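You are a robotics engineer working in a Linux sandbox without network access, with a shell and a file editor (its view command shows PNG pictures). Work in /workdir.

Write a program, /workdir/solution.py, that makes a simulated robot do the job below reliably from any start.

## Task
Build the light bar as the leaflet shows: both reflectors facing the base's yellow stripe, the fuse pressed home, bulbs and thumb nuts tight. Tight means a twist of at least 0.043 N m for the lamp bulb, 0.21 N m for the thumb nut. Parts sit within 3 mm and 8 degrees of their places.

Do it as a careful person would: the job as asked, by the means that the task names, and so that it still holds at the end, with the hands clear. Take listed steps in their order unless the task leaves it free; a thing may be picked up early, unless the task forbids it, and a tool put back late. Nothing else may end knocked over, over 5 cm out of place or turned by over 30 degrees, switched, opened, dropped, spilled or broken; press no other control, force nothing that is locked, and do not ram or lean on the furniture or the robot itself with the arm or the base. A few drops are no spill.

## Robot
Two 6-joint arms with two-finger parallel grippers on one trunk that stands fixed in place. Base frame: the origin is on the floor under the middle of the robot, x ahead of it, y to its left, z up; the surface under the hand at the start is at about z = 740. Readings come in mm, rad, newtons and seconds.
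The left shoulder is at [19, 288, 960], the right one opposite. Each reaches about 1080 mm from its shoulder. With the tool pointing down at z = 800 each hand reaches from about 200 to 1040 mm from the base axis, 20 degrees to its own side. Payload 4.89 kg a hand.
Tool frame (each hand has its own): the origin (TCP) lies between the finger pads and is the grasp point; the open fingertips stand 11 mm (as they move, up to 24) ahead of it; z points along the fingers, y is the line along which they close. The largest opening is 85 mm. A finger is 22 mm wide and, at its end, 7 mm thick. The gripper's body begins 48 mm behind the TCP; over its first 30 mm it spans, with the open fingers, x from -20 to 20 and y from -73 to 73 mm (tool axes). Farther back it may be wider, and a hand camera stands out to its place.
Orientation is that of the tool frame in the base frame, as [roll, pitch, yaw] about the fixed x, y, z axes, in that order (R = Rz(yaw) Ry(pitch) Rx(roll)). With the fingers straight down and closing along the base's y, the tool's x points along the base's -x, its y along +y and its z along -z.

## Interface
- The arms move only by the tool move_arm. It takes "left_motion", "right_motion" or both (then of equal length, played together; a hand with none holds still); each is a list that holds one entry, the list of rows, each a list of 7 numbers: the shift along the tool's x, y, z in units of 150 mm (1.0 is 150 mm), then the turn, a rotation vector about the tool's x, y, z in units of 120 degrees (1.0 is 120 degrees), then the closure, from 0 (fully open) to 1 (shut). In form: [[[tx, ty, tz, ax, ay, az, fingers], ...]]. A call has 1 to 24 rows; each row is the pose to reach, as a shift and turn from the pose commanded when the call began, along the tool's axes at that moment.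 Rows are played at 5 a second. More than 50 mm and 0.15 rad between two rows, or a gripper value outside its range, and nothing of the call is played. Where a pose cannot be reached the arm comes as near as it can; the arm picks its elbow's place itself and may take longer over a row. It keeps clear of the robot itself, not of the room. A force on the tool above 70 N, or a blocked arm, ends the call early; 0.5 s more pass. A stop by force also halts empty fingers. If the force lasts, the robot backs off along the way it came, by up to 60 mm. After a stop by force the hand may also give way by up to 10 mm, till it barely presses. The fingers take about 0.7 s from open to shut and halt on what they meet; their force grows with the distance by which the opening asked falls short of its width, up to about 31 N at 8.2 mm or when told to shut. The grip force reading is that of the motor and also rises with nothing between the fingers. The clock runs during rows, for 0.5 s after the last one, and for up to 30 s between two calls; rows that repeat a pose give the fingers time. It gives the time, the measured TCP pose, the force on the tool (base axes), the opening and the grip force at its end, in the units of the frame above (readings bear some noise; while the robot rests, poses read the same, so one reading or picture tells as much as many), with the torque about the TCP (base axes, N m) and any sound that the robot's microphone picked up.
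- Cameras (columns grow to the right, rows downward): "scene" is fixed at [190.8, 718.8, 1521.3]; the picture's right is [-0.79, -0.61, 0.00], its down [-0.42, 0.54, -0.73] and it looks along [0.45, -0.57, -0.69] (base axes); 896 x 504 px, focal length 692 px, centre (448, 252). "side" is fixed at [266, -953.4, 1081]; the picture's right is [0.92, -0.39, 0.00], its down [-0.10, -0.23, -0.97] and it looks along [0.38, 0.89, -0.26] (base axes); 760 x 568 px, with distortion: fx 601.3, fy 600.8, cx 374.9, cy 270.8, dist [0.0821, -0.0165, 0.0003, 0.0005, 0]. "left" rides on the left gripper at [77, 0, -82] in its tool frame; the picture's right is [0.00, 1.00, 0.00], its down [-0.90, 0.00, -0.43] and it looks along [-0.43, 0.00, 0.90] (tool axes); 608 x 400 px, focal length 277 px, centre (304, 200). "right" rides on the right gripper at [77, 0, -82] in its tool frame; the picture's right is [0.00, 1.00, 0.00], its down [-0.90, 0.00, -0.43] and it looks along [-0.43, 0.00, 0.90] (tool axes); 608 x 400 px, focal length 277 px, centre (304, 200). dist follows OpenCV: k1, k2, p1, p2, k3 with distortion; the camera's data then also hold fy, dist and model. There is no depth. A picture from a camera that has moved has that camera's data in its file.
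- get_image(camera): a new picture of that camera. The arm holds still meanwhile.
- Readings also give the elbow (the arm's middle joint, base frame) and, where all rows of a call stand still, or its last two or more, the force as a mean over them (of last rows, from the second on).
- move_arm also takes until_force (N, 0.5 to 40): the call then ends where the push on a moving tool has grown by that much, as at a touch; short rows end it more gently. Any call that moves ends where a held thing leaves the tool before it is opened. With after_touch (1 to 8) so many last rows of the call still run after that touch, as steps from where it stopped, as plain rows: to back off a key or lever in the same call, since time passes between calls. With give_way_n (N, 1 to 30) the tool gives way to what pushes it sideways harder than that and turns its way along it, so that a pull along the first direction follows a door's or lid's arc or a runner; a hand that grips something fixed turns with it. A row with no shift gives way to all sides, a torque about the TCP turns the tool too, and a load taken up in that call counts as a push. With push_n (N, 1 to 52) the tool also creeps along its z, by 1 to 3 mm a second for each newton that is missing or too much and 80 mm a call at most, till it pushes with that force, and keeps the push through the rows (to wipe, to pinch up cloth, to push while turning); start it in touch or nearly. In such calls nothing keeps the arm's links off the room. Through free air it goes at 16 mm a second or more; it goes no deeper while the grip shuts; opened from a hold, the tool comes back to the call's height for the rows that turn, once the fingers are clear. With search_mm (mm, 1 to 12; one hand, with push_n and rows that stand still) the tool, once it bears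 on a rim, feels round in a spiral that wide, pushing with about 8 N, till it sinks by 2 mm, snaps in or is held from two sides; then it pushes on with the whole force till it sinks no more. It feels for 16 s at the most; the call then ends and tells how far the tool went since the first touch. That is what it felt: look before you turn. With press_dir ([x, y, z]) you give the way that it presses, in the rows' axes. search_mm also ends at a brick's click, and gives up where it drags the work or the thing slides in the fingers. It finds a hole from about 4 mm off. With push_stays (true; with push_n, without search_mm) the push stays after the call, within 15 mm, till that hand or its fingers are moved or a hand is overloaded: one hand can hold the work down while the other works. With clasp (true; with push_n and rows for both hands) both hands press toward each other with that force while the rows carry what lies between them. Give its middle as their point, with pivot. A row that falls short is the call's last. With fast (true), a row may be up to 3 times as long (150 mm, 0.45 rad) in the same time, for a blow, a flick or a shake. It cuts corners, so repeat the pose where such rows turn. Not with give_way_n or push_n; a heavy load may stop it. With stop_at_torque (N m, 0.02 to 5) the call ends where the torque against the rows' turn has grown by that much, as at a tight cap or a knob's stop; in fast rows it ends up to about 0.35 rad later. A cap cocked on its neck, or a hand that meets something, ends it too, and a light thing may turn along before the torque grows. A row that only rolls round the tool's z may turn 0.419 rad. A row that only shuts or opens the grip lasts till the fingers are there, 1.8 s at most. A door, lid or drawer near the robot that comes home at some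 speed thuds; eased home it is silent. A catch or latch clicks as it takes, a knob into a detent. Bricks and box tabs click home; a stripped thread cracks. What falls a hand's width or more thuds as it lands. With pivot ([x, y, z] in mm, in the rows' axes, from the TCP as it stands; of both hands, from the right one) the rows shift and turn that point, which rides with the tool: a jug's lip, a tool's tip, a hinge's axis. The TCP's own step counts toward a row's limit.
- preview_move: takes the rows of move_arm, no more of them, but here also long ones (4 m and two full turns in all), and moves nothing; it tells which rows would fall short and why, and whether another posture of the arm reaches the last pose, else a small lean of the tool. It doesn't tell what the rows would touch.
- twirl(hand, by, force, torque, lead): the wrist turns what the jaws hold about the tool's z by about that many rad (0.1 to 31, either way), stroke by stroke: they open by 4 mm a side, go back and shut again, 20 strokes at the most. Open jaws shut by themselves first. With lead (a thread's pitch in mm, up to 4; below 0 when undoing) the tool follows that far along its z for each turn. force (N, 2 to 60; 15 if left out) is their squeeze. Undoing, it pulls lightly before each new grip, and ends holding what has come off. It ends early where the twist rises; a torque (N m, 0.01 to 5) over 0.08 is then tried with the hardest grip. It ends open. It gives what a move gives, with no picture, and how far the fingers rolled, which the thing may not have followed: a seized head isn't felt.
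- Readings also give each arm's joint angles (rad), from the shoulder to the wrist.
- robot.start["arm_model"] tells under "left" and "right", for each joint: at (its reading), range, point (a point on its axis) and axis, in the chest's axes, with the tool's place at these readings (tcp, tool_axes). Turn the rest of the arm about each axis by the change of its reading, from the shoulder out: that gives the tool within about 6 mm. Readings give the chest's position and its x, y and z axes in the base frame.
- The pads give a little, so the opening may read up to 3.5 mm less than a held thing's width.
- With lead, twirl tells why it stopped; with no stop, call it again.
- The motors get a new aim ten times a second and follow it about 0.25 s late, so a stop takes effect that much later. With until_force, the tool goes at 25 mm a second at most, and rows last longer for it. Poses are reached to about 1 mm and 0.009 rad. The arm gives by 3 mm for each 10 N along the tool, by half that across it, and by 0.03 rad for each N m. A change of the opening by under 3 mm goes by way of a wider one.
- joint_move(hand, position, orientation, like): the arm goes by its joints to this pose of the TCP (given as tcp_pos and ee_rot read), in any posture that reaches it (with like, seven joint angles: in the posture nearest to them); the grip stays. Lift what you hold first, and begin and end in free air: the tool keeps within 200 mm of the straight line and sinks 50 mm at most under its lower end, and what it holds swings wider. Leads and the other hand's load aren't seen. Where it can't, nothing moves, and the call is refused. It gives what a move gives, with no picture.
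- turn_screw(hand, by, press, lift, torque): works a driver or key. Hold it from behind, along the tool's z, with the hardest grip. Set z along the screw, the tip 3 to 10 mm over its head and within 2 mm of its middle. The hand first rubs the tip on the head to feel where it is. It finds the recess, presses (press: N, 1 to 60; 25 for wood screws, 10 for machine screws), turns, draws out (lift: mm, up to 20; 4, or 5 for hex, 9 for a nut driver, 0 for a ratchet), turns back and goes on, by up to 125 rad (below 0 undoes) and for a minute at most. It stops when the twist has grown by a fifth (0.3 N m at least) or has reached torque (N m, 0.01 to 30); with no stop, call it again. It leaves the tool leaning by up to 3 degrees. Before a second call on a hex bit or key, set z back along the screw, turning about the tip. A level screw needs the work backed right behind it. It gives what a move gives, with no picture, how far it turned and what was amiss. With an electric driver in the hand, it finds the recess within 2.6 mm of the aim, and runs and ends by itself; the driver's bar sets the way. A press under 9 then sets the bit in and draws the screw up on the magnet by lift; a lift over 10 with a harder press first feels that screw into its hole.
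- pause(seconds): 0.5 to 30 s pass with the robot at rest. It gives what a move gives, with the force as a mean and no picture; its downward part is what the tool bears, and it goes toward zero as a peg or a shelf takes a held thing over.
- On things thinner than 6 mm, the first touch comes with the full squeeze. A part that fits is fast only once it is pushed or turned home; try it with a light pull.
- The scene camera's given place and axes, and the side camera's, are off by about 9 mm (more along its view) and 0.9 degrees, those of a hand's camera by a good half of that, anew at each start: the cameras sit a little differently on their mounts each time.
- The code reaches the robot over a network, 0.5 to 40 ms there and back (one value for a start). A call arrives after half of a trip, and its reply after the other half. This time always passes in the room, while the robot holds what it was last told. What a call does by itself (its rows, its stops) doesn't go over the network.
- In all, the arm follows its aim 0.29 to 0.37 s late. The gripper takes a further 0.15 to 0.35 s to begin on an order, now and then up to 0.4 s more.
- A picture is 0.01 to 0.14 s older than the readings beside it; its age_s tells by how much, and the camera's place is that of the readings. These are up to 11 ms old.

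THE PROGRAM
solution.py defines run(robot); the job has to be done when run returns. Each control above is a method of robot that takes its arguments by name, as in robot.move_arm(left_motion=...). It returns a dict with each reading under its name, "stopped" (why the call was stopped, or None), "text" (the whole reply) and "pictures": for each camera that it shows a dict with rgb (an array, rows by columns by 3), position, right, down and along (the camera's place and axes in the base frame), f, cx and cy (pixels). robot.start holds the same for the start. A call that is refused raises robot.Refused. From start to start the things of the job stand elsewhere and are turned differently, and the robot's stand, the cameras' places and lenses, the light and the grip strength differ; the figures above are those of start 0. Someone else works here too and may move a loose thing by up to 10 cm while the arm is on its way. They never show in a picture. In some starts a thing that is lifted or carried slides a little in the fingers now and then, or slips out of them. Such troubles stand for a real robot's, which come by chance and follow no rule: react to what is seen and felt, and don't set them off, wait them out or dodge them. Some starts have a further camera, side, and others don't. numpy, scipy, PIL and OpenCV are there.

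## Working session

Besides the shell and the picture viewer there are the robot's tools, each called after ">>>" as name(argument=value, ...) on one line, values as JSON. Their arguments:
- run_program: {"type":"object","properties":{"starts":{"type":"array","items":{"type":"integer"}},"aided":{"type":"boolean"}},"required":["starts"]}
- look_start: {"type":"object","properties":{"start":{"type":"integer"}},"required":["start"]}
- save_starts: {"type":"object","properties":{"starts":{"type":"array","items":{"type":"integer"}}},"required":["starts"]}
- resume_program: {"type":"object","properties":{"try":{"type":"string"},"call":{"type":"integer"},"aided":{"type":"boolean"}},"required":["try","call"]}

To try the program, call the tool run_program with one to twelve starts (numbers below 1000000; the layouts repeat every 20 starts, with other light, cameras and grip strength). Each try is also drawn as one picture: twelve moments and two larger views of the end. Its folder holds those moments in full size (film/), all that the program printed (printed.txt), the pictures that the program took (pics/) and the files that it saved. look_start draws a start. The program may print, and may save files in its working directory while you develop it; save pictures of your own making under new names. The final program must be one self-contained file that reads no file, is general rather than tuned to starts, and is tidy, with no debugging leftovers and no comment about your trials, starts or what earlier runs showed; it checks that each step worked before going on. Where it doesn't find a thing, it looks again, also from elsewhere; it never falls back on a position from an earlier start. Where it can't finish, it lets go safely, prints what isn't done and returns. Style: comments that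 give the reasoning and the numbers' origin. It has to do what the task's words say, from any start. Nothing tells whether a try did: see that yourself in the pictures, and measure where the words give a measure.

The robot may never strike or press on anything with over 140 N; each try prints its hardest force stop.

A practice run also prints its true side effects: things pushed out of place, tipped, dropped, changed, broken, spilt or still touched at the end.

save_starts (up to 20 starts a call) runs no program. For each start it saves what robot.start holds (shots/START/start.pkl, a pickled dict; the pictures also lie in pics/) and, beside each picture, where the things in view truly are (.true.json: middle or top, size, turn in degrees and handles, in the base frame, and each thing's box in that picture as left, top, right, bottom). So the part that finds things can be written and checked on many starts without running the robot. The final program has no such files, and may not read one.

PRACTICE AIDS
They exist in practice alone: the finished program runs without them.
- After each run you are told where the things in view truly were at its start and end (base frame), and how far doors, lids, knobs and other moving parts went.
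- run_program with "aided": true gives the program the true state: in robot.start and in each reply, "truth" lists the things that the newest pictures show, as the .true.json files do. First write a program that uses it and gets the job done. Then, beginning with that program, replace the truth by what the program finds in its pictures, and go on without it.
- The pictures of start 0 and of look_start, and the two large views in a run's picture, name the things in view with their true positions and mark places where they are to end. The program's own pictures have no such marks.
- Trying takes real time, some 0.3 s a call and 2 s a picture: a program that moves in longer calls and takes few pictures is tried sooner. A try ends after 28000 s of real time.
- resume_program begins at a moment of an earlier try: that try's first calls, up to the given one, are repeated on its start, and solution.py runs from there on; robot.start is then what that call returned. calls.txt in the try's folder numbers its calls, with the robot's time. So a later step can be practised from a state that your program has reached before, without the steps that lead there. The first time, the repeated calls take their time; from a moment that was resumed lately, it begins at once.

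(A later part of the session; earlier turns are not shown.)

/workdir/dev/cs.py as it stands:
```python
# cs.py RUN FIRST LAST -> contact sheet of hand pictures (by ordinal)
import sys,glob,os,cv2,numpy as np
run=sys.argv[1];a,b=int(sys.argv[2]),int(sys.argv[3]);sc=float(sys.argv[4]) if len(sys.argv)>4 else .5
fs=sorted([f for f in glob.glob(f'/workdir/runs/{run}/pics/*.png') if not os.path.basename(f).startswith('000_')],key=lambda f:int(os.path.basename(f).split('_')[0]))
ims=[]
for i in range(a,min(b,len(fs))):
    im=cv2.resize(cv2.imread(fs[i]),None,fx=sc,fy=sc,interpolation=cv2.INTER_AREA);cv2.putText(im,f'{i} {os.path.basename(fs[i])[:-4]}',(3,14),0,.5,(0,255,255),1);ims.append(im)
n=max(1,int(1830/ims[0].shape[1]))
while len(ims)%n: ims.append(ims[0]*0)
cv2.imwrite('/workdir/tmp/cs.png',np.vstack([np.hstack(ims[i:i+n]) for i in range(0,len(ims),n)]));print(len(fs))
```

```bash
cd /workdir; sed -n 1641,1960p solution.py
```

```text
        return self.glance(arm, (about(point, turn(-angle * y, angle * x)) @ T for angle in deg(np.arange(0, 44, 4))))

    def end_view(self, arm, dome):
        """A view of the nearer end of a dome, which tells whether that is the closed one."""
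        end = max(dome.pose, dome.pose @ HALF, key=lambda T: T[:3, 0] @ (arm.root - T[:3, 3]))
        return self.gaze(arm, apply(end, [60, 0, 45]), yaw_of(end) + np.pi, 270, deg(10))

    def overview(self, arm, offset=(0, 0)):
        """Pictures of one half of the bench. Every place shows in several, in case something hides it."""
        views = []
        for x, y, yaw in ((-130, 90, 0), (-130, 330, 0), (-10, 430, 0), (-10, 220, 0),
                          (110, 220, 0), (130, 400, 0), (90, 400, -90), (-90, 330, -90)):
            x, y = self.bench.base.pose[:2, 3] + [x, arm.sign * y] + offset
            poses = (tool_pose((x - back, y, self.HEIGHT), arm.sign * deg(yaw), deg(-10 if yaw else back / 8 - 10))
                     for back in range(0, 300, 10))
            views += self.glance(arm, poses)
        return views

    def close_ups(self, point, yaws=(0, -80, 80), distance=250, lean=-10):
        arm = min(self.pilot.arms, key=lambda arm: norm(arm.root - point) + 150 * (arm in self.pilot.parked))
        return [view for yaw in yaws for view in self.gaze(arm, point, deg(yaw), distance, deg(lean))]

    def spot_base(self, views):
        """The base's rough pose, or None. Only the white socket tells one end from the other."""
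        chart, socket = Chart(views, (350, -600), (1250, 600), 4), Shape(BASE_OUTLINE.solids[1:])
        poses = [fit(BASE_OUTLINE, T, views, reaches=(10, 6, 4, 3)) for T in chart.guesses(BASE, [0], 3)]
        poses = [T for T in poses if edge_match(BASE_OUTLINE, T, views) > 0.25]
        best = max(poses, key=lambda T: colour_match(socket, T, views), default=None)
        return best if poses and colour_match(socket, best, views) > 0.2 else None

    def find_base(self, arm):
        for x, y in ((690, 40), (600, 160), (720, -100), (740, 200)):
            base = self.spot_base([self.picture(arm, tool_pose((x, arm.sign * y, self.HEIGHT + 20), 0, deg(-8)))])
            if base is not None:
                return base
        raise Trouble("the base is not to be seen")

    def calibrate(self, arm):
        """Calibrate a camera on the base. Gives the pictures, which also cover that arm's half of the bench."""
        base = self.bench.base
        for _ in range(3):
            if base.lost:
                self.bench.place(base, self.find_base(arm))
            views = self.overview(arm)
            point = base.pose[:3, 3] + [0, arm.sign * 75, FLOOR]
            for yaw, lean in ((-130, -10), (-75, 0), (0, 15), (0, -15), (90, 0), (165, -10)):
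                views += self.gaze(arm, point, -arm.sign * deg(yaw), 260, deg(lean))
            self.bench.place(base, fit_mounting(views, base.pose))
            if edge_match(BASE.shape, base.pose, views) > 0.55:  # about 0.75, unless the base was moved meanwhile
                return views
            base.lost, arm.mounting = True, Mounting()
        raise Trouble(f"the {arm.side} camera could not be calibrated")

    def survey(self):
        """Find everything on the bench."""
        bench = self.bench
        views = [view for arm in self.pilot.arms for view in self.calibrate(arm)]
        middle = bench.base.pose[:2, 3]
        chart = Chart(views, middle - [400, 800], middle + [500, 800], 4)
        bench.outline = chart.outline()
        self.identify([bench.leaflet], chart)
        if bench.leaflet.lost:
            raise Trouble("the leaflet is not to be seen")
        self.search(views)

    def watch(self, view):
        """Notice it if a loose part is not in a picture that ought to show it well: a hand could run into it."""
        for part in self.bench.loose():
            sight = part.kind.shape, part.pose, [view], self.bench.bodies(part)
            if not part.vouched and edge_span(*sight) > 80 and edge_match(*sight) < 0.1:
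                part.lose("has been moved")

    def vacant(self, kind, T):
        """Whether there is room for a thing on the bench. The fuse, which topples easily, may lean on others."""
        under = self.bench.beneath(kind, T)
        if under:
            return kind is FUSE and not under & {BASE, LEAFLET} and kind.bottom(T) > BENCH - 3
        return kind.bottom(T) < BENCH + 8 and self.bench.inside(apply(T, kind.shape.middle)) > -OVERHANG

    def unclaimed(self, kind, T):
        """Whether a part can have fallen to a pose that no known one has. The leaflet only bears pictures of parts."""
        known = (U for shape, U in self.bench.bodies() if shape is kind.shape)
        return (self.bench.inside(apply(T, kind.shape.middle)) > -OVERHANG
                and LEAFLET not in self.bench.beneath(kind, T) and not any(alike(kind, T, U, 15, np.pi) for U in known))

    def judge(self, kind, T, views, loose):
        others = self.bench.bodies()
        views = best_views(kind.shape, T, views, others, 12 if kind.shape.radius > 100 else 5)
        T, merit = refine(kind, T, views, others, max(3.0, kind.shape.radius / 9), loose)
        return right_way_round(kind, T, views, others), merit

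    def finds(self, things, chart, fallen):
        """Poses for some things of one kind, each with its match, the best first."""
        kind, last = things[0].kind, [T for thing in things for T in thing.haunts()]
        loose = fallen or kind is FUSE
        guesses = last + chart.guesses(kind, [0], 3 * len(things) + 2, self.vacant)
        if loose:
            guesses += chart.guesses(kind, range(1, len(kind.rests)), 6, self.vacant)
        finds = [self.judge(kind, T, chart.views, loose) for T in guesses]
        if fallen and last and sum(merit > 0.5 and self.unclaimed(kind, T) for T, merit in finds) < len(things):
            finds += [self.judge(kind, T, chart.views, loose) for T in self.perches(kind, last, chart)]
        finds.sort(key=lambda find: -find[1])
        return finds

    def perches(self, kind, last, chart):
        """Rough poses for a part that does not lie flat on the bench, but on other things near its last place."""
        def near(kind, T):
            return self.unclaimed(kind, T) and any(norm((T - U)[:2, 3]) < 130 + kind.shape.radius for U in last)

        seeds = [T for rest in range(len(kind.rests)) for T in chart.guesses(kind, [rest], 3, near, FLOOR)]
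        return seeds + Swarm(kind, chart.views, self.bench.bodies()).guesses(seeds + 3 * last)

    def study(self, thing, T):
        """Measure a fallen part near a pose anew: how it leans shows only from near and aslant."""
        kind, others = thing.kind, self.bench.bodies()
        views = self.close_ups(apply(T, kind.shape.middle), (150, 75, 0, -75, -150), 150 + kind.shape.radius, 12)
        guesses = [T] + thing.haunts() + Swarm(kind, views, others).guesses([T])
        finds = [refine(kind, U, views, others, 3, True) for U in guesses]
        return max(finds, key=lambda find: find[1] * self.unclaimed(kind, find[0]))

    def identify(self, things, chart, any_way=False):
        """Find things on a chart; with any_way, parts may have fallen. Doubtful finds get a closer look."""
        doubts = []
        for kind in dict.fromkeys(thing.kind for thing in things):
            wanted, fallen = [thing for thing in things if thing.kind is kind], any_way and kind in PARTS
            allowed, doubtful = self.unclaimed if fallen else self.vacant, []
            for T, merit in self.finds(wanted, chart, fallen):
                # On top of other things, their edges can pass for those of a small part.
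                perched = fallen and kind not in HOLLOW and self.bench.beneath(kind, T)
                if wanted and merit > SURE and allowed(kind, T) and not perched:
                    self.bench.place(wanted.pop(), T)
                elif merit > LIKELY and not (fallen and any(alike(kind, T, U, 20, np.pi) for U in doubtful)):
                    doubtful.append(T)
            doubts += [(wanted, kind, T, fallen, allowed) for T in doubtful if kind is not LEAFLET]
        for wanted, kind, T, fallen, allowed in doubts:
            if wanted and allowed(kind, T):
                if fallen:
                    T, merit = self.study(wanted[-1], T)
                else:
                    T, merit = self.judge(kind, T, self.close_ups(apply(T, kind.shape.middle)), kind is FUSE)
                if merit > FAIR and allowed(kind, T):
                    self.bench.place(wanted.pop(), T)

    def search(self, views=()):
        """Look for all that is missing: round its last place, then over the whole bench, from new places each time."""
        bench = self.bench
        strays = {thing: thing.pose for thing in bench.missing() if thing.pose is not None}
        for thing in strays:
            if thing.lost:
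                point = np.r_[thing.pose[:2, 3], BENCH]
                chart = Chart(self.close_ups(point, (-150, -75, 0, 75, 150), 300), point[:2] - 220, point[:2] + 220)
                self.identify(bench.missing(), chart, True)
        for offset in ((0, 0), (-60, 50), (40, -70)):
            if bench.missing():
                fresh = views or [view for arm in self.pilot.arms for view in self.overview(arm, offset)]
                chart = Chart(fresh, bench.outline.min(0) - 50, bench.outline.max(0) + 50)
                self.identify(bench.missing(), chart, not views)
                views = ()
        self.unfound = bench.missing()
        for thing, last in strays.items():
            thing.vouched = not thing.lost and alike(thing.kind, thing.pose, last, 3, deg(8))


# ---------------------------------------------------------------------------
# Taking things, and putting them in their seats
# ---------------------------------------------------------------------------

class Seat:
    """A part's place on the base, or on the holder.

    Its gates are the heights above it at which the part enters a close fit,
    and proud is how far above it the part comes to rest before it is fastened.
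    """

    def __init__(self, host, kind, place, gates, proud=0.0):
        self.host, self.kind, self.place, self.gates, self.proud = host, kind, place, gates, proud
        self.thing, self.attempts = None, 0
        self.cleared = []  # the parts that were put aside to get at its part
        self.proven = False  # whether its part was in doubt, and was found here all the same

    @property
    def pose(self):
        return self.host.pose @ self.place

    @property
    def done(self):
        return bool(self.thing and self.thing.seated)

    def holds(self, thing):
        """Whether a thing is seen to sit here, with some margin to the job's 3 mm and 8 degrees."""
        return not thing.lost and alike(self.kind, thing.pose, self.pose, 2.6, deg(5))


STUDS = Shape([lathe([(2.9, ROOF), (2.9, STUD_TOP - 2), (2, STUD_TOP)], "steel", 12, at=shift(y=side * STUD_Y))
               for side in BOTH], 0.7)


class Handler:
    def __init__(self, pilot, scout):
        self.pilot, self.scout, self.bench = pilot, scout, pilot.bench

    def sight(self, thing, views, leeway=6.0, least=LIKELY):
        """Measure a thing anew. Gives whether it is still about where it was."""
        T, merit = refine(thing.kind, thing.pose, views, self.bench.bodies(thing), leeway)
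        if merit > least:
            self.bench.place(thing, T)
        return merit > least

    def locate(self, seat, views):
        """Measure anew what a seat belongs to. Under the domes, little but the studs shows of the base."""
        host = seat.host
        if seat.kind in (COVER, NUT):
            others = self.bench.bodies(host)
            T = fit(STUDS, host.pose, views, (0.3, 0.3, 1e-3, 1e-5, 1e-5, 0.002), others=others)
            if edge_match(STUDS, T, views, others) > LIKELY:
                self.bench.place(host, T)
        elif not self.sight(host, views, least=SURE) and seat.kind not in DOMES and not host.vouched:
            host.lose("is not where it was")

    # Taking

    def approach(self, thing, move, plan):
        """Bring a move's hand over a thing, and plan the move anew from what that hand's camera sees."""
        for _ in range(4):
            views = self.scout.end_view(move.arm, thing) if thing.kind in DOMES else []
            views.append(self.scout.picture(move.arm, shift(z=50) @ move.start @ move.grip))
            if not self.sight(thing, views, least=FAIR) and not thing.vouched:
                thing.lose("is not where it was")
            thing.pose = right_way_round(thing.kind, thing.pose, views, self.bench.bodies(thing))
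            self.scout.watch(views[-1])
            seen, move = move, plan(Planner(self.pilot, thing))
            if not move:
                raise Trouble(f"the {thing.kind.name} is hemmed in")
            if move.arm is seen.arm:
                break
        return move

    def take(self, thing, move):
        arm, pinch, tool = move.arm, move.pinch, move.start @ move.grip
        arm.fingers(pinch.width + pinch.play)
        self.pilot.travel(arm, tool)
        if arm.feel(tool) and gap(arm.pose, tool)[0] > 2.5:
            thing.lose("could not be reached: the fingers met something")
        arm.settle(tool, 0.8)
        miss = inv(arm.pose) @ tool
        arm.fingers(13 if thing.kind is BULB else 0)  # glass gets three quarters of the full squeeze
        if not (3 if pinch.rough else pinch.width - 3.5) < arm.width < pinch.width + 3.5:
            thing.lose("is not between the fingers")
        # The pads centre the part and square it up.
        arm.in_hand = shift(miss[0, 3], 0, miss[2, 3]) @ turn(y=rotvec(miss)[1]) @ inv(move.grip)
        arm.load, arm.held = thing, arm.width

    def measure(self, move):
        """See how the part lies in the hand. Gives the picture, and how well it shows the part."""
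        arm, thing = move.arm, move.arm.load
        view = arm.look()
        T, merit = refine_held(thing.kind, view.tool @ arm.in_hand, view, self.bench.bodies(thing), move.pinch.point)
        if merit > LIKELY:
            thing.pose, arm.in_hand = T, inv(view.tool) @ T
        return view, merit

    # Putting down

    def let_go(self, move):
        arm = move.arm
        arm.load = None
        arm.fingers(move.pinch.width + move.pinch.play)
        self.pilot.travel(arm, shift(z=45) @ arm.aim)

    def set_down(self, move):
        """Leave the held thing on the bench or in the holder, at the move's goal."""
        arm, thing, holder = move.arm, move.arm.load, self.bench.holder
        places = [place for place in STANDS.get(thing.kind, ())
                  if not holder.lost and gap(holder.pose @ place, move.goal)[0] < 1]
        if places:
            self.insert(move, Seat(holder, thing.kind, places[0], [10]))
        else:
            self.pilot.travel(arm, move.goal @ inv(arm.in_hand))
            self.measure(move)
            if not arm.feel(shift(z=4) @ move.goal @ inv(arm.in_hand), 3):
                arm.push(7, 3)
        self.let_go(move)
        thing.pose = move.goal
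        thing.lost = move.pinch.rough or not self.sight(thing, [arm.look()])

    def recover(self, move):
        """After trouble, get the hand empty and into free air."""
        arm = move.arm
        with suppress(Trouble):
            arm.pause(1.0)  # if the part has gone, the fingers shut meanwhile
            if arm.load:
                return self.set_down(Planner(self.pilot, arm.load).refuge(move))
        with suppress(Trouble):
            if arm.load:  # as a last resort, it is lowered onto whatever is below
                arm.load.lost = True
                arm.feel(at_height(arm.aim, BENCH), 3)
        with suppress(Trouble):
            self.let_go(move)

    # Inserting

    def seat_pose(self, arm, seat):
        """The tool's pose with the held part on its seat, turned no more than needed."""
        T = seat.pose
        if seat.kind is REFLECTOR:  # it has to fit both the post and the pins of the gear, which has some play
            gear = self.gear_under(seat).pose
            T = shift(*(gear - T)[:2, 3] * 0.7) @ T @ turn(z=wrap(yaw_of(gear) - yaw_of(T), np.pi))
        spin = yaw_of(inv(T) @ arm.pose @ arm.in_hand)
        if seat.kind.fold:
            spin -= wrap(spin, 2 * np.pi / seat.kind.fold)
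        return T @ turn(z=spin) @ inv(arm.in_hand)

    def gear_under(self, seat):
        gears = (part for part in self.bench.parts if part.kind is GEAR)
        return min(gears, key=lambda gear: gap(gear.pose, seat.pose)[0])

    def height(self, arm, seat):
        return (arm.pose @ arm.in_hand - seat.pose)[2, 3]

    def line_up(self, move, seat):
```

```bash
cd /workdir; sed -n 1961,2230p solution.py
```

```text
        """One picture tells both how the part lies in the hand and where its seat is, so the camera's errors cancel."""
        view, merit = self.measure(move)
        if merit < LIKELY / 2 and seat.attempts < 5:  # over the black base, the mirror hardly shows
            raise Trouble(f"the {seat.kind.name} has shifted in the fingers")
        self.locate(seat, [view])
        return view

    def lower(self, move, seat):
        """Thread the part through the seat's gates. Gives whether it went all the way."""
        arm = move.arm
        for gate in seat.gates:
            if arm.feel(shift(z=gate + 3) @ self.seat_pose(arm, seat)):
                return False
            self.line_up(move, seat)
            arm.settle(shift(z=gate + 3) @ self.seat_pose(arm, seat))
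        for options in ({}, {"search_mm": 3}, {}):  # the base is loose, so the push stays light
            arm.push(0 if options else self.height(arm, seat), 5, **options)
            if self.height(arm, seat) < seat.proud + 2.2:  # the lowest ledge that a part can catch on is 4 mm high
                return True
        return False

    def insert(self, move, seat):
        arm = move.arm
        for _ in range(2):
            # From 30 mm above the first gate, the camera sees the seat past the part.
            self.pilot.travel(arm, shift(z=seat.gates[0] + 30) @ move.goal @ inv(arm.in_hand))
            view = self.line_up(move, seat)
            if seat.kind is REFLECTOR:
                self.sight(self.gear_under(seat), [view], 0)
            above = at_height(self.seat_pose(arm, seat), arm.aim[2, 3] - 5)
            if gap(above, arm.aim)[0] > 5.5 and arm.reaches(above):
                arm.move(above)
            if self.lower(move, seat):
                return
        raise Trouble(f"the {seat.kind.name} does not go into its place")


# ---------------------------------------------------------------------------
# The assembly
# ---------------------------------------------------------------------------

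def leaflet_steps(base):
    """The seats in the leaflet's order; those of one step may be filled either way round."""
    def on_posts(kind, z, *tops, proud=0.0):
        gates = [top - z for top in (*tops, POST_TOP)]
        return [Seat(base, kind, shift(side * POST_X, 0, z), gates, proud) for side in BOTH]

    return [
        on_posts(BUSH, FLOOR),
        on_posts(GEAR, FLOOR + 10),
        [Seat(base, MOTOR, shift(side * CRADLE_X, CRADLE_Y - 18.5, CRADLE_BED), [5]) for side in BOTH],
        on_posts(BULB, 37, proud=5.5),
        on_posts(REFLECTOR, FLOOR + 20, 85),
        [Seat(base, FUSE, SOCKET @ shift(z=FLOOR), [10], 6.5)],
        [Seat(base, MIRROR, DIAGONAL @ shift(z=FLOOR), [12])],
        [Seat(base, RED, HALF @ shift(96.5, 0, FLOOR), [10])],
        [Seat(base, AMBER, shift(96.5, 0, FLOOR), [10])],
        [Seat(base, COVER, shift(z=22.5), [87, 18])],
        [Seat(base, NUT, shift(0, side * STUD_Y, 111), [14], 6.0) for side in BOTH],
    ]


# The leads are in mm a turn. The torques are half as much again as the job's 0.043 and 0.21 N m, or a
# little more: the reading bears about 0.01 N m of noise.
Thread = namedtuple("Thread", "lead torque")
THREADS = {BULB: Thread(3.0, 0.075), NUT: Thread(1.0, 0.32)}


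class Fitter:
    ATTEMPTS = 12  # grips for one seat

    def __init__(self, robot):
        self.bench = Bench()
        self.pilot = Pilot(robot, self.bench)
        self.scout = Scout(self.pilot)
        self.handler = Handler(self.pilot, self.scout)
        self.steps = leaflet_steps(self.bench.base)
        self.seats = [seat for step in self.steps for seat in step]
        self.shaken = False  # whether a part may have struck the work

    # Fastening

    @staticmethod
    def twirl(arm, thread, way, angle):
        """Twirl a part down its thread, or with way -1 up it, by up to an angle. Gives how far, and what stopped it."""
        rolled, stopped = 0.0, None
        while not stopped and rolled < angle:
            reply = arm.call("twirl", hand=arm.side, by=25 * way, force=12, lead=thread.lead * way,
                             torque=thread.torque * (1 if way > 0 else 2))
            rolled += max(1.0, abs(reply["fingers rolled"]))
            stopped = reply["stopped"]
        return rolled, stopped or ""

    def screw(self, arm, seat):
        """Twirl the held part down till the twist shows it tight. One that binds early is cocked."""
        thread, thing, arm.load = THREADS[seat.kind], arm.load, None
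        length = 2 * np.pi * seat.proud / thread.lead
        rolled, stopped = self.twirl(arm, thread, 1, length + 20)
        if "torque asked for" not in stopped or rolled < 0.7 * length:
            thing.lose("did not run down its thread")

    def unscrew(self, arm, seat):
        """Take a part off a thread on which it did not get tight."""
        thread, thing, arm.load = THREADS[seat.kind], arm.load, None
        self.twirl(arm, thread, -1, 2 * np.pi * seat.proud / thread.lead + 8)
        arm.fingers(arm.held - 6)
        arm.load = thing
        if arm.feel(shift(z=10) @ arm.aim, 3):  # a harder pull would lift the base
            arm.load = None
            thing.lose("is stuck on its thread")

    def press(self, arm, seat):
        """Press the held fuse till it snaps in, which takes about 15 N, and try it with a light pull."""
        for force in (10, 16, 22, 28, 34):
            if force < 25 or not self.snapped():
                arm.push(2, force)
        arm.push(2, 3)
        height = self.handler.height(arm, seat)
        arm.push(2, -2)
        if not self.snapped() or self.handler.height(arm, seat) > height + 1.5:
            raise Trouble("the fuse did not snap in")
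        arm.push(2, 3)

    def snapped(self):
        return any("snap" in arm.heard for arm in self.pilot.arms)

    # One seat

    def confirm(self, seat, views):
        thing = seat.thing
        thing.pose = min(twins(thing.kind, seat.pose), key=lambda T: gap(T, thing.pose)[1])
        seen = self.handler.sight(thing, views, 3)
        if not (seen and seat.holds(thing)):
            thing.lose("does not seem to sit in its place")
        thing.seated = True

    def inspect(self, point):
        """Look the work over round a point: a part that only lies in its seat may have been knocked."""
        views = self.scout.close_ups(point)
        self.handler.sight(self.bench.base, views)
        for seat in self.seats:
            if (seat.done and not seat.proven and seat.kind in (MOTOR, REFLECTOR, MIRROR, *HOLLOW)
                    and edge_span(seat.kind.shape, seat.thing.pose, views, self.bench.bodies(seat.thing)) > 250):
                self.confirm(seat, views)

    def install(self, move, seat):
        arm, thing = move.arm, move.arm.load
        entered = alike(seat.kind, move.start, seat.pose, *MOUTH)  # on an earlier attempt
        if entered and seat.kind in THREADS:
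            self.unscrew(arm, seat)
        if not (entered and seat.kind is FUSE):
            self.handler.insert(move, seat)
        if seat.kind in THREADS:
            self.screw(arm, seat)
        elif seat.kind is FUSE:
            self.press(arm, seat)
        elif seat.kind is REFLECTOR and abs(angle := yaw_of(seat.pose @ inv(thing.pose))) > deg(2):
            arm.move(about(seat.pose[:3, 3], turn(z=angle)) @ arm.aim)  # its gear turns along
        seat.thing = thing
        self.handler.let_go(move)
        views = [arm.look()]
        self.handler.locate(seat, views)
        self.confirm(seat, views)

    def choose(self, seat):
        """The part for a seat; of two, the one on the seat's side. If none is known, it is looked for once more."""
        things = [part for part in self.bench.parts if part.kind is seat.kind and not part.seated]
        if seat.host.lost or all(thing.lost for thing in things):
            self.scout.search()
        if seat.host.lost:
            raise LookupError("the base is nowhere to be seen")
        return max((thing for thing in things if not thing.lost), default=things[0],
                   key=lambda thing: (BASE in self.bench.beneath(thing.kind, thing.pose),
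                                      thing.pose[1, 3] * (seat.pose - seat.host.pose)[1, 3]))

    def obstacles(self, thing, hemmed):
        """The loose parts that may hide a missing thing, hem a thing in or reach over it; the nearest first."""
        parts = self.bench.loose(thing)
        if thing.pose is not None:
            parts.sort(key=thing.room)
        if thing.lost:
            return [part for part in parts if part.kind in HOLLOW]
        if hemmed:
            return [part for part in parts if thing.room(part) < 75]  # half the open hand's width
        top = thing.kind.top(thing.pose)
        return [part for part in parts if thing.room(part) < 0 and part.kind.top(part.pose) > top]

    def transfer(self, thing, move, plan, seat):
        """Take a thing, and put it where its plan says: into the seat, or down somewhere else."""
        move = self.handler.approach(thing, move, plan)
        try:
            self.handler.take(thing, move)
            if alike(thing.kind, move.goal, seat.pose, 1, 0.1):
                self.install(move, seat)
            else:
                self.handler.set_down(move)
        except Trouble:
            self.shaken = True
            self.handler.recover(move)
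            raise

    def advance(self, seat):
        """Grip a part once, and put it into its seat, on its way there, or out of the way."""
        def plan(planner):
            return planner.next_move(seat.pose, upright=seat.kind in THREADS)

        seat.thing, thing = None, self.choose(seat)
        move = None if thing.lost else plan(Planner(self.pilot, thing))
        for part in self.obstacles(thing, hemmed=not move):
            if part not in seat.cleared and (aside := Planner(self.pilot, part).aside()):
                self.transfer(part, aside, Planner.aside, seat)
                seat.cleared.append(part)
                return
        if thing.lost:
            raise LookupError(f"the {thing.kind.name} is nowhere to be seen")
        if not move:
            thing.lose("lies where neither hand can take it")
        thing.goal = seat.pose
        if self.shaken and seat.kind in HOLLOW:  # the last chance before the work is covered
            self.inspect(seat.pose[:3, 3])
        if seat.kind in (*HOLLOW, NUT):  # held, these hide their seats, so the same camera measures the base first
            views = self.scout.gaze(move.arm, seat.pose[:3, 3], 0, 170 if seat.kind is NUT else 250)
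            self.handler.locate(seat, views)
        self.transfer(thing, move, plan, seat)

    # The whole job

    def next_seat(self):
        """The first seat still to be filled, or None. Of two, the hand that is over the bench does its own first."""
        for seat in self.seats:
            if seat.thing and not seat.done:  # it was in doubt, and has been looked for since
                seat.thing.seated = seat.proven = seat.holds(seat.thing)
        side = -sum(arm.sign for arm in self.pilot.parked)
        for step in self.steps:
            if empty := [seat for seat in step if not seat.done]:
                return max(empty, key=lambda seat: (seat.attempts, side * seat.pose[1, 3]))
        return None

    def build(self):
        """Fill the seats one after another, whatever slips or is moved meanwhile."""
        self.scout.survey()
        while seat := self.next_seat():
            seat.attempts += 1
            if seat.attempts > self.ATTEMPTS:
                raise LookupError(f"no way was found to fit the {seat.kind.name}")
            try:
                self.advance(seat)
            except Trouble as trouble:
                print(f"Trying again: {trouble}.")
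            if self.bench.missing() != self.scout.unfound:
                self.scout.search()

    def finish(self):
        for arm in self.pilot.arms:
            with suppress(Trouble):
                self.pilot.park(arm)
        undone = [seat.kind.name for seat in self.seats if not seat.done]
        print(f"Not fitted: {', '.join(undone)}." if undone else "The light bar is built.")


def run(robot):
    fitter = Fitter(robot)
    try:
        fitter.build()
    except (Trouble, LookupError) as trouble:
        print(f"Stopping: {trouble}.")
    fitter.finish()
```

>>> run_program(starts=[230,231,232,233,234,235,236,237,238,239])

```text
start 230: the program ran to its end; ended at 1603 s after 693 calls; force stops 0; side effects: none; picture: runs/022_start230/film.png
truly, at the start (base frame, mm): light bar base middle [815.0, -133.0, 802.0], turned -94.0 degrees; thrust bush middle [691.0, -193.0, 745.0], turned -137.0 degrees; gear wheel middle [587.0, 190.0, 749.0], turned -112.0 degrees; worm motor middle [714.0, 101.0, 749.0], turned 83.0 degrees; lamp reflector middle [642.0, 322.0, 770.0], turned 170.0 degrees; lens dome middle [799.0, 306.0, 794.0], turned 135.0 degrees; thrust bush middle [684.0, -73.0, 745.0], turned -13.0 degrees; gear wheel middle [593.0, -353.0, 749.0], turned 165.0 degrees; worm motor middle [589.0, -460.0, 749.0], turned -38.0 degrees; lamp reflector middle [617.0, -541.0, 770.0], turned 88.0 degrees; lens dome middle [962.0, -433.0, 794.0], turned 4.0 degrees; diamond mirror middle [877.0, 114.0, 775.0], turned -110.0 degrees; centre cover middle [743.0, -464.0, 790.0], turned 7.0 degrees; lamp bulb middle [563.0, -69.0, 764.0], turned -170.0 degrees; thumb nut middle [603.0, -177.0, 748.0], turned 142.0 degrees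; lamp bulb middle [555.0, -142.0, 764.0], turned 122.0 degrees
truly, at the end (base frame, mm): light bar base middle [815.0, -133.0, 802.0], turned -94.0 degrees; thrust bush middle [807.0, -238.0, 759.0], turned 160.0 degrees; gear wheel middle [822.0, -28.0, 773.0], turned 86.0 degrees; worm motor middle [844.0, -63.0, 769.0], turned -94.0 degrees; lamp reflector middle [824.0, -28.0, 804.0], turned -94.0 degrees; lens dome middle [822.0, -37.0, 808.0], turned 86.0 degrees; thrust bush middle [823.0, -29.0, 759.0], turned -31.0 degrees; gear wheel middle [807.0, -238.0, 773.0], turned -94.0 degrees; worm motor middle [834.0, -206.0, 769.0], turned -94.0 degrees; lamp reflector middle [810.0, -239.0, 804.0], turned -94.0 degrees; lens dome middle [808.0, -230.0, 808.0], turned -94.0 degrees; diamond mirror middle [814.0, -133.0, 789.0], turned -139.0 degrees; centre cover middle [816.0, -134.0, 812.0], turned 86.0 degrees; lamp bulb middle [822.0, -28.0, 801.0], turned -166.0 degrees; thumb nut middle [775.0, -130.0, 859.0], turned 112.0 degrees; lamp bulb middle [807.0, -238.0, 801.0], turned 111.0 degrees
Trying again: the gear is not where it was.
The light bar is built.

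start 231: the program ran to its end; ended at 1578 s after 666 calls; force stops 0; side effects: none; picture: runs/022_start231/film.png
truly, at the start (base frame, mm): light bar base middle [712.0, 52.0, 802.0], turned -91.0 degrees; thrust bush middle [453.0, 221.0, 745.0], turned -5.0 degrees; gear wheel middle [555.0, 246.0, 749.0], turned -103.0 degrees; worm motor middle [562.0, 418.0, 749.0], turned 44.0 degrees; lamp reflector middle [753.0, 303.0, 770.0], turned 50.0 degrees; lens dome middle [760.0, 486.0, 794.0], turned -96.0 degrees; thrust bush middle [493.0, -69.0, 745.0], turned -108.0 degrees; gear wheel middle [495.0, -174.0, 749.0], turned -146.0 degrees; worm motor middle [506.0, -265.0, 749.0], turned -29.0 degrees; lamp reflector middle [498.0, -405.0, 770.0], turned 19.0 degrees; lens dome middle [728.0, -353.0, 794.0], turned -97.0 degrees; diamond mirror middle [567.0, 326.0, 775.0], turned -35.0 degrees; centre cover middle [603.0, -251.0, 790.0], turned -3.0 degrees; lamp bulb middle [653.0, 358.0, 764.0], turned 134.0 degrees; thumb nut middle [474.0, -7.0, 748.0], turned -78.0 degrees; lamp bulb middle [560.0, 98.0, 764.0], turned -30.0 degrees
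truly, at the end (base frame, mm): light bar base middle [712.0, 52.0, 802.0], turned -91.0 degrees; thrust bush middle [714.0, 157.0, 759.0], turned -4.0 degrees; gear wheel middle [715.0, 157.0, 773.0], turned 88.0 degrees; worm motor middle [738.0, 123.0, 769.0], turned -91.0 degrees; lamp reflector middle [717.0, 157.0, 804.0], turned -91.0 degrees; lens dome middle [714.0, 148.0, 808.0], turned 88.0 degrees; thrust bush middle [710.0, -53.0, 759.0], turned -112.0 degrees; gear wheel middle [710.0, -53.0, 773.0], turned -92.0 degrees; worm motor middle [734.0, -20.0, 769.0], turned -91.0 degrees; lamp reflector middle [712.0, -54.0, 804.0], turned -91.0 degrees; lens dome middle [709.0, -44.0, 808.0], turned -91.0 degrees; diamond mirror middle [712.0, 52.0, 789.0], turned -46.0 degrees; centre cover middle [711.0, 51.0, 812.0], turned 89.0 degrees; lamp bulb middle [714.0, 157.0, 801.0], turned 123.0 degrees; thumb nut middle [672.0, 53.0, 859.0], turned -124.0 degrees; lamp bulb middle [709.0, -53.0, 801.0], turned -35.0 degrees
Trying again: the red dome has slipped out of the fingers.
The light bar is built.

start 232: the program ran to its end; ended at 1654 s after 697 calls; force stops 0; side effects: none; picture: runs/022_start232/film.png
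truly, at the start (base frame, mm): light bar base middle [749.0, -15.0, 802.0], turned -94.0 degrees; thrust bush middle [508.0, 147.0, 745.0], turned 30.0 degrees; gear wheel middle [543.0, 231.0, 749.0], turned 168.0 degrees; worm motor middle [600.0, 339.0, 749.0], turned -40.0 degrees; lamp reflector middle [527.0, 408.0, 770.0], turned -90.0 degrees; lens dome middle [744.0, 292.0, 794.0], turned -90.0 degrees; thrust bush middle [592.0, -372.0, 745.0], turned -175.0 degrees; gear wheel middle [565.0, -148.0, 749.0], turned -1.0 degrees; worm motor middle [508.0, -362.0, 749.0], turned 6.0 degrees; lamp reflector middle [624.0, -536.0, 770.0], turned 13.0 degrees; lens dome middle [845.0, -318.0, 794.0], turned 112.0 degrees; diamond mirror middle [800.0, 451.0, 775.0], turned -12.0 degrees; centre cover middle [684.0, -290.0, 790.0], turned -159.0 degrees; lamp bulb middle [630.0, 215.0, 764.0], turned 104.0 degrees; thumb nut middle [583.0, -59.0, 748.0], turned -9.0 degrees; lamp bulb middle [507.0, -5.0, 764.0], turned 178.0 degrees
truly, at the end (base frame, mm): light bar base middle [749.0, -15.0, 802.0], turned -94.0 degrees; thrust bush middle [757.0, 90.0, 759.0], turned 43.0 degrees; gear wheel middle [757.0, 89.0, 773.0], turned 85.0 degrees; worm motor middle [778.0, 54.0, 769.0], turned -94.0 degrees; lamp reflector middle [759.0, 89.0, 804.0], turned -95.0 degrees; lens dome middle [756.0, 81.0, 808.0], turned 86.0 degrees; thrust bush middle [741.0, -120.0, 759.0], turned -140.0 degrees; gear wheel middle [741.0, -120.0, 773.0], turned 86.0 degrees; worm motor middle [768.0, -88.0, 769.0], turned 85.0 degrees; lamp reflector middle [743.0, -120.0, 804.0], turned -94.0 degrees; lens dome middle [742.0, -111.0, 808.0], turned -94.0 degrees; diamond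 mirror middle [749.0, -16.0, 789.0], turned -49.0 degrees; centre cover middle [749.0, -16.0, 812.0], turned -94.0 degrees; lamp bulb middle [756.0, 89.0, 801.0], turned 109.0 degrees; thumb nut middle [709.0, -12.0, 859.0], turned -63.0 degrees; lamp bulb middle [741.0, -120.0, 801.0], turned 178.0 degrees
Trying again: the gear is not where it was.
Trying again: the motor has slipped out of the fingers.
The light bar is built.

start 233: the program ran to its end; ended at 1514 s after 654 calls; force stops 0; side effects: none; picture: runs/022_start233/film.png
truly, at the start (base frame, mm): light bar base middle [784.0, -80.0, 802.0], turned -89.0 degrees; thrust bush middle [604.0, -112.0, 745.0], turned 51.0 degrees; gear wheel middle [653.0, 180.0, 749.0], turned -49.0 degrees; worm motor middle [735.0, 169.0, 749.0], turned -23.0 degrees; lamp reflector middle [677.0, 395.0, 770.0], turned 132.0 degrees; lens dome middle [891.0, 287.0, 794.0], turned -91.0 degrees; thrust bush middle [571.0, -185.0, 745.0], turned 5.0 degrees; gear wheel middle [765.0, -514.0, 749.0], turned 85.0 degrees; worm motor middle [668.0, -245.0, 749.0], turned -168.0 degrees; lamp reflector middle [616.0, -589.0, 770.0], turned -130.0 degrees; lens dome middle [891.0, -400.0, 794.0], turned 100.0 degrees; diamond mirror middle [558.0, 131.0, 775.0], turned -135.0 degrees; centre cover middle [665.0, -411.0, 790.0], turned -14.0 degrees; lamp bulb middle [577.0, 198.0, 764.0], turned -159.0 degrees; thumb nut middle [674.0, 14.0, 748.0], turned 87.0 degrees; lamp bulb middle [565.0, 331.0, 764.0], turned 116.0 degrees
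truly, at the end (base frame, mm): light bar base middle [784.0, -80.0, 802.0], turned -89.0 degrees; thrust bush middle [782.0, 25.0, 759.0], turned 33.0 degrees; gear wheel middle [783.0, 25.0, 773.0], turned -89.0 degrees; worm motor middle [807.0, -8.0, 769.0], turned -89.0 degrees; lamp reflector middle [785.0, 25.0, 804.0], turned -88.0 degrees; lens dome middle [783.0, 16.0, 808.0], turned 91.0 degrees; thrust bush middle [786.0, -185.0, 759.0], turned -12.0 degrees; gear wheel middle [786.0, -184.0, 773.0], turned -89.0 degrees; worm motor middle [809.0, -150.0, 769.0], turned -90.0 degrees; lamp reflector middle [788.0, -184.0, 804.0], turned -90.0 degrees; lens dome middle [786.0, -176.0, 808.0], turned -89.0 degrees; diamond mirror middle [784.0, -80.0, 789.0], turned -134.0 degrees; centre cover middle [784.0, -80.0, 812.0], turned 91.0 degrees; lamp bulb middle [785.0, -185.0, 801.0], turned 171.0 degrees; thumb nut middle [824.0, -79.0, 859.0], turned 33.0 degrees; lamp bulb middle [782.0, 25.0, 801.0], turned 89.0 degrees
The light bar is built.

start 234: the program ran to its end; ended at 1791 s after 745 calls; force stops 0; side effects: none; picture: runs/022_start234/film.png
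truly, at the start (base frame, mm): light bar base middle [785.0, 70.0, 802.0], turned -90.0 degrees; thrust bush middle [739.0, -155.0, 745.0], turned -149.0 degrees; gear wheel middle [701.0, 407.0, 749.0], turned -130.0 degrees; worm motor middle [832.0, 307.0, 749.0], turned 52.0 degrees; lamp reflector middle [604.0, 385.0, 770.0], turned -148.0 degrees; lens dome middle [865.0, 458.0, 794.0], turned -66.0 degrees; thrust bush middle [546.0, -174.0, 745.0], turned -10.0 degrees; gear wheel middle [663.0, -330.0, 749.0], turned 137.0 degrees; worm motor middle [793.0, -258.0, 749.0], turned 179.0 degrees; lamp reflector middle [767.0, -366.0, 770.0], turned 156.0 degrees; lens dome middle [953.0, -267.0, 794.0], turned -23.0 degrees; diamond mirror middle [889.0, 114.0, 775.0], turned -110.0 degrees; centre cover middle [645.0, -193.0, 790.0], turned -16.0 degrees; lamp bulb middle [605.0, 555.0, 764.0], turned 6.0 degrees; thumb nut middle [638.0, 318.0, 748.0], turned -101.0 degrees; lamp bulb middle [589.0, 273.0, 764.0], turned -42.0 degrees
truly, at the end (base frame, mm): light bar base middle [785.0, 70.0, 802.0], turned -90.0 degrees; thrust bush middle [785.0, 175.0, 759.0], turned -117.0 degrees; gear wheel middle [785.0, 175.0, 773.0], turned 90.0 degrees; worm motor middle [808.0, 142.0, 769.0], turned -90.0 degrees; lamp reflector middle [787.0, 175.0, 804.0], turned -89.0 degrees; lens dome middle [784.0, 166.0, 808.0], turned 90.0 degrees; thrust bush middle [785.0, -35.0, 759.0], turned 1.0 degrees; gear wheel middle [785.0, -35.0, 773.0], turned -90.0 degrees; worm motor middle [809.0, -2.0, 769.0], turned -89.0 degrees; lamp reflector middle [787.0, -35.0, 804.0], turned -90.0 degrees; lens dome middle [785.0, -27.0, 808.0], turned -90.0 degrees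; diamond mirror middle [785.0, 70.0, 789.0], turned -135.0 degrees; centre cover middle [785.0, 69.0, 812.0], turned 90.0 degrees; lamp bulb middle [785.0, 175.0, 801.0], turned -26.0 degrees; thumb nut middle [825.0, 70.0, 859.0], turned 165.0 degrees; lamp bulb middle [785.0, -35.0, 801.0], turned -70.0 degrees
Trying again: the cover has been moved.
Trying again: the base is not where it was.
The light bar is built.

start 235: the program ran to its end; ended at 1514 s after 652 calls; force stops 0; side effects: none; picture: runs/022_start235/film.png
truly, at the start (base frame, mm): light bar base middle [736.0, 2.0, 802.0], turned 90.0 degrees; thrust bush middle [857.0, -143.0, 745.0], turned 40.0 degrees; gear wheel middle [561.0, 228.0, 749.0], turned 104.0 degrees; worm motor middle [783.0, 367.0, 749.0], turned -23.0 degrees; lamp reflector middle [677.0, 252.0, 770.0], turned -167.0 degrees; lens dome middle [996.0, 362.0, 794.0], turned -179.0 degrees; thrust bush middle [616.0, -179.0, 745.0], turned 117.0 degrees; gear wheel middle [656.0, -280.0, 749.0], turned 93.0 degrees; worm motor middle [833.0, -481.0, 749.0], turned 132.0 degrees; lamp reflector middle [742.0, -389.0, 770.0], turned -150.0 degrees; lens dome middle [946.0, -310.0, 794.0], turned 144.0 degrees; diamond mirror middle [861.0, 213.0, 775.0], turned 149.0 degrees; centre cover middle [652.0, -498.0, 790.0], turned -77.0 degrees; lamp bulb middle [580.0, 168.0, 764.0], turned 171.0 degrees; thumb nut middle [600.0, -91.0, 748.0], turned -90.0 degrees; lamp bulb middle [595.0, -261.0, 764.0], turned 164.0 degrees
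truly, at the end (base frame, mm): light bar base middle [736.0, 2.0, 802.0], turned 90.0 degrees; thrust bush middle [737.0, 107.0, 759.0], turned 56.0 degrees; gear wheel middle [737.0, 106.0, 773.0], turned 89.0 degrees; worm motor middle [713.0, 73.0, 769.0], turned 90.0 degrees; lamp reflector middle [735.0, 107.0, 804.0], turned 89.0 degrees; lens dome middle [736.0, -94.0, 808.0], turned -90.0 degrees; thrust bush middle [736.0, -103.0, 759.0], turned 101.0 degrees; gear wheel middle [737.0, -103.0, 773.0], turned 90.0 degrees; worm motor middle [712.0, -69.0, 769.0], turned 90.0 degrees; lamp reflector middle [734.0, -103.0, 804.0], turned 90.0 degrees; lens dome middle [737.0, 99.0, 808.0], turned 90.0 degrees; diamond mirror middle [736.0, 2.0, 789.0], turned 135.0 degrees; centre cover middle [736.0, 1.0, 812.0], turned 90.0 degrees; lamp bulb middle [737.0, 107.0, 801.0], turned -170.0 degrees; thumb nut middle [696.0, 2.0, 859.0], turned -124.0 degrees; lamp bulb middle [736.0, -103.0, 801.0], turned -160.0 degrees
The light bar is built.

start 236: the program ran to its end; ended at 1486 s after 599 calls; force stops 0; side effects: none; picture: runs/022_start236/film.png
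truly, at the start (base frame, mm): light bar base middle [645.0, -148.0, 802.0], turned -88.0 degrees; thrust bush middle [577.0, 127.0, 745.0], turned 145.0 degrees; gear wheel middle [424.0, 152.0, 749.0], turned -82.0 degrees; worm motor middle [446.0, 320.0, 749.0], turned -107.0 degrees; lamp reflector middle [499.0, 174.0, 770.0], turned -58.0 degrees; lens dome middle [725.0, 221.0, 794.0], turned -11.0 degrees; thrust bush middle [640.0, -606.0, 745.0], turned -91.0 degrees; gear wheel middle [439.0, -302.0, 749.0], turned -22.0 degrees; worm motor middle [461.0, -463.0, 749.0], turned 3.0 degrees; lamp reflector middle [523.0, -667.0, 770.0], turned 79.0 degrees; lens dome middle [711.0, -446.0, 794.0], turned -117.0 degrees; diamond mirror middle [688.0, 105.0, 775.0], turned -3.0 degrees; centre cover middle [564.0, -449.0, 790.0], turned -9.0 degrees; lamp bulb middle [478.0, 248.0, 764.0], turned -73.0 degrees; thumb nut middle [396.0, -32.0, 748.0], turned -152.0 degrees; lamp bulb middle [531.0, -88.0, 764.0], turned 112.0 degrees
truly, at the end (base frame, mm): light bar base middle [645.0, -148.0, 802.0], turned -88.0 degrees; thrust bush middle [642.0, -44.0, 759.0], turned 131.0 degrees; gear wheel middle [641.0, -43.0, 773.0], turned -88.0 degrees; worm motor middle [667.0, -76.0, 769.0], turned -88.0 degrees; lamp reflector middle [644.0, -43.0, 804.0], turned -87.0 degrees; lens dome middle [641.0, -52.0, 808.0], turned 92.0 degrees; thrust bush middle [650.0, -254.0, 759.0], turned -59.0 degrees; gear wheel middle [649.0, -253.0, 773.0], turned 92.0 degrees; worm motor middle [672.0, -219.0, 769.0], turned -88.0 degrees; lamp reflector middle [652.0, -253.0, 804.0], turned -88.0 degrees; lens dome middle [649.0, -244.0, 808.0], turned -88.0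 degrees; diamond mirror middle [645.0, -148.0, 789.0], turned -43.0 degrees; centre cover middle [646.0, -148.0, 812.0], turned 92.0 degrees; lamp bulb middle [641.0, -43.0, 801.0], turned -75.0 degrees; thumb nut middle [605.0, -150.0, 859.0], turned 132.0 degrees; lamp bulb middle [649.0, -253.0, 801.0], turned 91.0 degrees
The light bar is built.

start 237: the program ran to its end; ended at 1515 s after 686 calls; force stops 0; side effects: none; picture: runs/022_start237/film.png
truly, at the start (base frame, mm): light bar base middle [652.0, 25.0, 802.0], turned -87.0 degrees; thrust bush middle [534.0, 83.0, 745.0], turned 166.0 degrees; gear wheel middle [555.0, 277.0, 749.0], turned -42.0 degrees; worm motor middle [685.0, 483.0, 749.0], turned 37.0 degrees; lamp reflector middle [441.0, 520.0, 770.0], turned -150.0 degrees; lens dome middle [851.0, 335.0, 794.0], turned 136.0 degrees; thrust bush middle [474.0, -249.0, 745.0], turned 78.0 degrees; gear wheel middle [474.0, -52.0, 749.0], turned 129.0 degrees; worm motor middle [451.0, -391.0, 749.0], turned -15.0 degrees; lamp reflector middle [637.0, -337.0, 770.0], turned -139.0 degrees; lens dome middle [808.0, -381.0, 794.0], turned -103.0 degrees; diamond mirror middle [401.0, 117.0, 775.0], turned 23.0 degrees; centre cover middle [547.0, -270.0, 790.0], turned 4.0 degrees; lamp bulb middle [547.0, 369.0, 764.0], turned -52.0 degrees; thumb nut middle [407.0, 20.0, 748.0], turned -75.0 degrees; lamp bulb middle [508.0, -147.0, 764.0], turned -106.0 degrees
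truly, at the end (base frame, mm): light bar base middle [652.0, 25.0, 802.0], turned -87.0 degrees; thrust bush middle [647.0, 130.0, 759.0], turned 158.0 degrees; gear wheel middle [647.0, 131.0, 773.0], turned -88.0 degrees; worm motor middle [673.0, 98.0, 769.0], turned -87.0 degrees; lamp reflector middle [650.0, 131.0, 804.0], turned -88.0 degrees; lens dome middle [648.0, 121.0, 808.0], turned 93.0 degrees; thrust bush middle [657.0, -79.0, 759.0], turned 108.0 degrees; gear wheel middle [657.0, -79.0, 773.0], turned -87.0 degrees; worm motor middle [679.0, -45.0, 769.0], turned -88.0 degrees; lamp reflector middle [659.0, -79.0, 804.0], turned -87.0 degrees; lens dome middle [657.0, -71.0, 808.0], turned -88.0 degrees; diamond mirror middle [652.0, 25.0, 789.0], turned 48.0 degrees; centre cover middle [653.0, 25.0, 812.0], turned 92.0 degrees; lamp bulb middle [647.0, 130.0, 801.0], turned -82.0 degrees; thumb nut middle [692.0, 27.0, 859.0], turned -119.0 degrees; lamp bulb middle [657.0, -80.0, 801.0], turned -47.0 degrees
The light bar is built.

start 238: the program ran to its end; ended at 1696 s after 776 calls; force stops 0; side effects: none; picture: runs/022_start238/film.png
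truly, at the start (base frame, mm): light bar base middle [785.0, -80.0, 802.0], turned -90.0 degrees; thrust bush middle [677.0, -137.0, 745.0], turned 158.0 degrees; gear wheel middle [582.0, 135.0, 749.0], turned -72.0 degrees; worm motor middle [576.0, 219.0, 749.0], turned -134.0 degrees; lamp reflector middle [699.0, 249.0, 770.0], turned 97.0 degrees; lens dome middle [878.0, 252.0, 794.0], turned -15.0 degrees; thrust bush middle [644.0, -236.0, 745.0], turned -75.0 degrees; gear wheel middle [584.0, -396.0, 749.0], turned 14.0 degrees; worm motor middle [816.0, -456.0, 749.0], turned 111.0 degrees; lamp reflector middle [648.0, -600.0, 770.0], turned 36.0 degrees; lens dome middle [1009.0, -438.0, 794.0], turned -7.0 degrees; diamond mirror middle [933.0, -100.0, 775.0], turned -176.0 degrees; centre cover middle [697.0, -369.0, 790.0], turned -29.0 degrees; lamp bulb middle [670.0, 183.0, 764.0], turned 133.0 degrees; thumb nut middle [675.0, 36.0, 748.0], turned 93.0 degrees; lamp bulb middle [718.0, 141.0, 764.0], turned -11.0 degrees
truly, at the end (base frame, mm): light bar base middle [784.0, -80.0, 802.0], turned -90.0 degrees; thrust bush middle [784.0, 26.0, 759.0], turned 147.0 degrees; gear wheel middle [785.0, 25.0, 773.0], turned -90.0 degrees; worm motor middle [808.0, -9.0, 769.0], turned -90.0 degrees; lamp reflector middle [787.0, 25.0, 804.0], turned -90.0 degrees; lens dome middle [785.0, 17.0, 808.0], turned 90.0 degrees; thrust bush middle [785.0, -185.0, 759.0], turned -73.0 degrees; gear wheel middle [785.0, -185.0, 773.0], turned 90.0 degrees; worm motor middle [809.0, -151.0, 769.0], turned -90.0 degrees; lamp reflector middle [787.0, -185.0, 804.0], turned -90.0 degrees; lens dome middle [785.0, -176.0, 808.0], turned -90.0 degrees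; diamond mirror middle [784.0, -80.0, 789.0], turned -135.0 degrees; centre cover middle [785.0, -80.0, 812.0], turned 91.0 degrees; lamp bulb middle [784.0, 25.0, 801.0], turned 103.0 degrees; thumb nut middle [824.0, -80.0, 859.0], turned 43.0 degrees; lamp bulb middle [784.0, -185.0, 801.0], turned -30.0 degrees
Trying again: the red dome is not between the fingers.
The light bar is built.

start 239: the program ran to its end; ended at 1484 s after 616 calls; force stops 0; side effects: none; picture: runs/022_start239/film.png
truly, at the start (base frame, mm): light bar base middle [808.0, -91.0, 802.0], turned -89.0 degrees; thrust bush middle [655.0, -112.0, 745.0], turned -96.0 degrees; gear wheel middle [609.0, 231.0, 749.0], turned 160.0 degrees; worm motor middle [736.0, 285.0, 749.0], turned 70.0 degrees; lamp reflector middle [705.0, 417.0, 770.0], turned -104.0 degrees; lens dome middle [959.0, 240.0, 794.0], turned -11.0 degrees; thrust bush middle [602.0, -267.0, 745.0], turned 61.0 degrees; gear wheel middle [623.0, -447.0, 749.0], turned -10.0 degrees; worm motor middle [820.0, -564.0, 749.0], turned 99.0 degrees; lamp reflector middle [622.0, -194.0, 770.0], turned -27.0 degrees; lens dome middle [956.0, -469.0, 794.0], turned 5.0 degrees; diamond mirror middle [783.0, 158.0, 775.0], turned 176.0 degrees; centre cover middle [726.0, -420.0, 790.0], turned -9.0 degrees; lamp bulb middle [673.0, 110.0, 764.0], turned 168.0 degrees; thumb nut middle [558.0, -16.0, 748.0], turned 9.0 degrees; lamp bulb middle [568.0, 106.0, 764.0], turned 78.0 degrees
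truly, at the end (base frame, mm): light bar base middle [808.0, -91.0, 802.0], turned -89.0 degrees; thrust bush middle [807.0, 13.0, 759.0], turned -108.0 degrees; gear wheel middle [807.0, 13.0, 773.0], turned 91.0 degrees; worm motor middle [831.0, -20.0, 769.0], turned -89.0 degrees; lamp reflector middle [809.0, 14.0, 804.0], turned -89.0 degrees; lens dome middle [807.0, 6.0, 808.0], turned 91.0 degrees; thrust bush middle [810.0, -196.0, 759.0], turned 56.0 degrees; gear wheel middle [810.0, -196.0, 773.0], turned 90.0 degrees; worm motor middle [833.0, -162.0, 769.0], turned -90.0 degrees; lamp reflector middle [812.0, -196.0, 804.0], turned -90.0 degrees; lens dome middle [810.0, -188.0, 808.0], turned -89.0 degrees; diamond mirror middle [809.0, -91.0, 789.0], turned 135.0 degrees; centre cover middle [808.0, -92.0, 812.0], turned 91.0 degrees; lamp bulb middle [807.0, 14.0, 801.0], turned 159.0 degrees; thumb nut middle [848.0, -91.0, 859.0], turned -63.0 degrees; lamp bulb middle [810.0, -196.0, 801.0], turned 49.0 degrees
The light bar is built.
```

```bash
cd /workdir/dev; python cs.py 022_start232 50 74 0.5
```

```text
128
```

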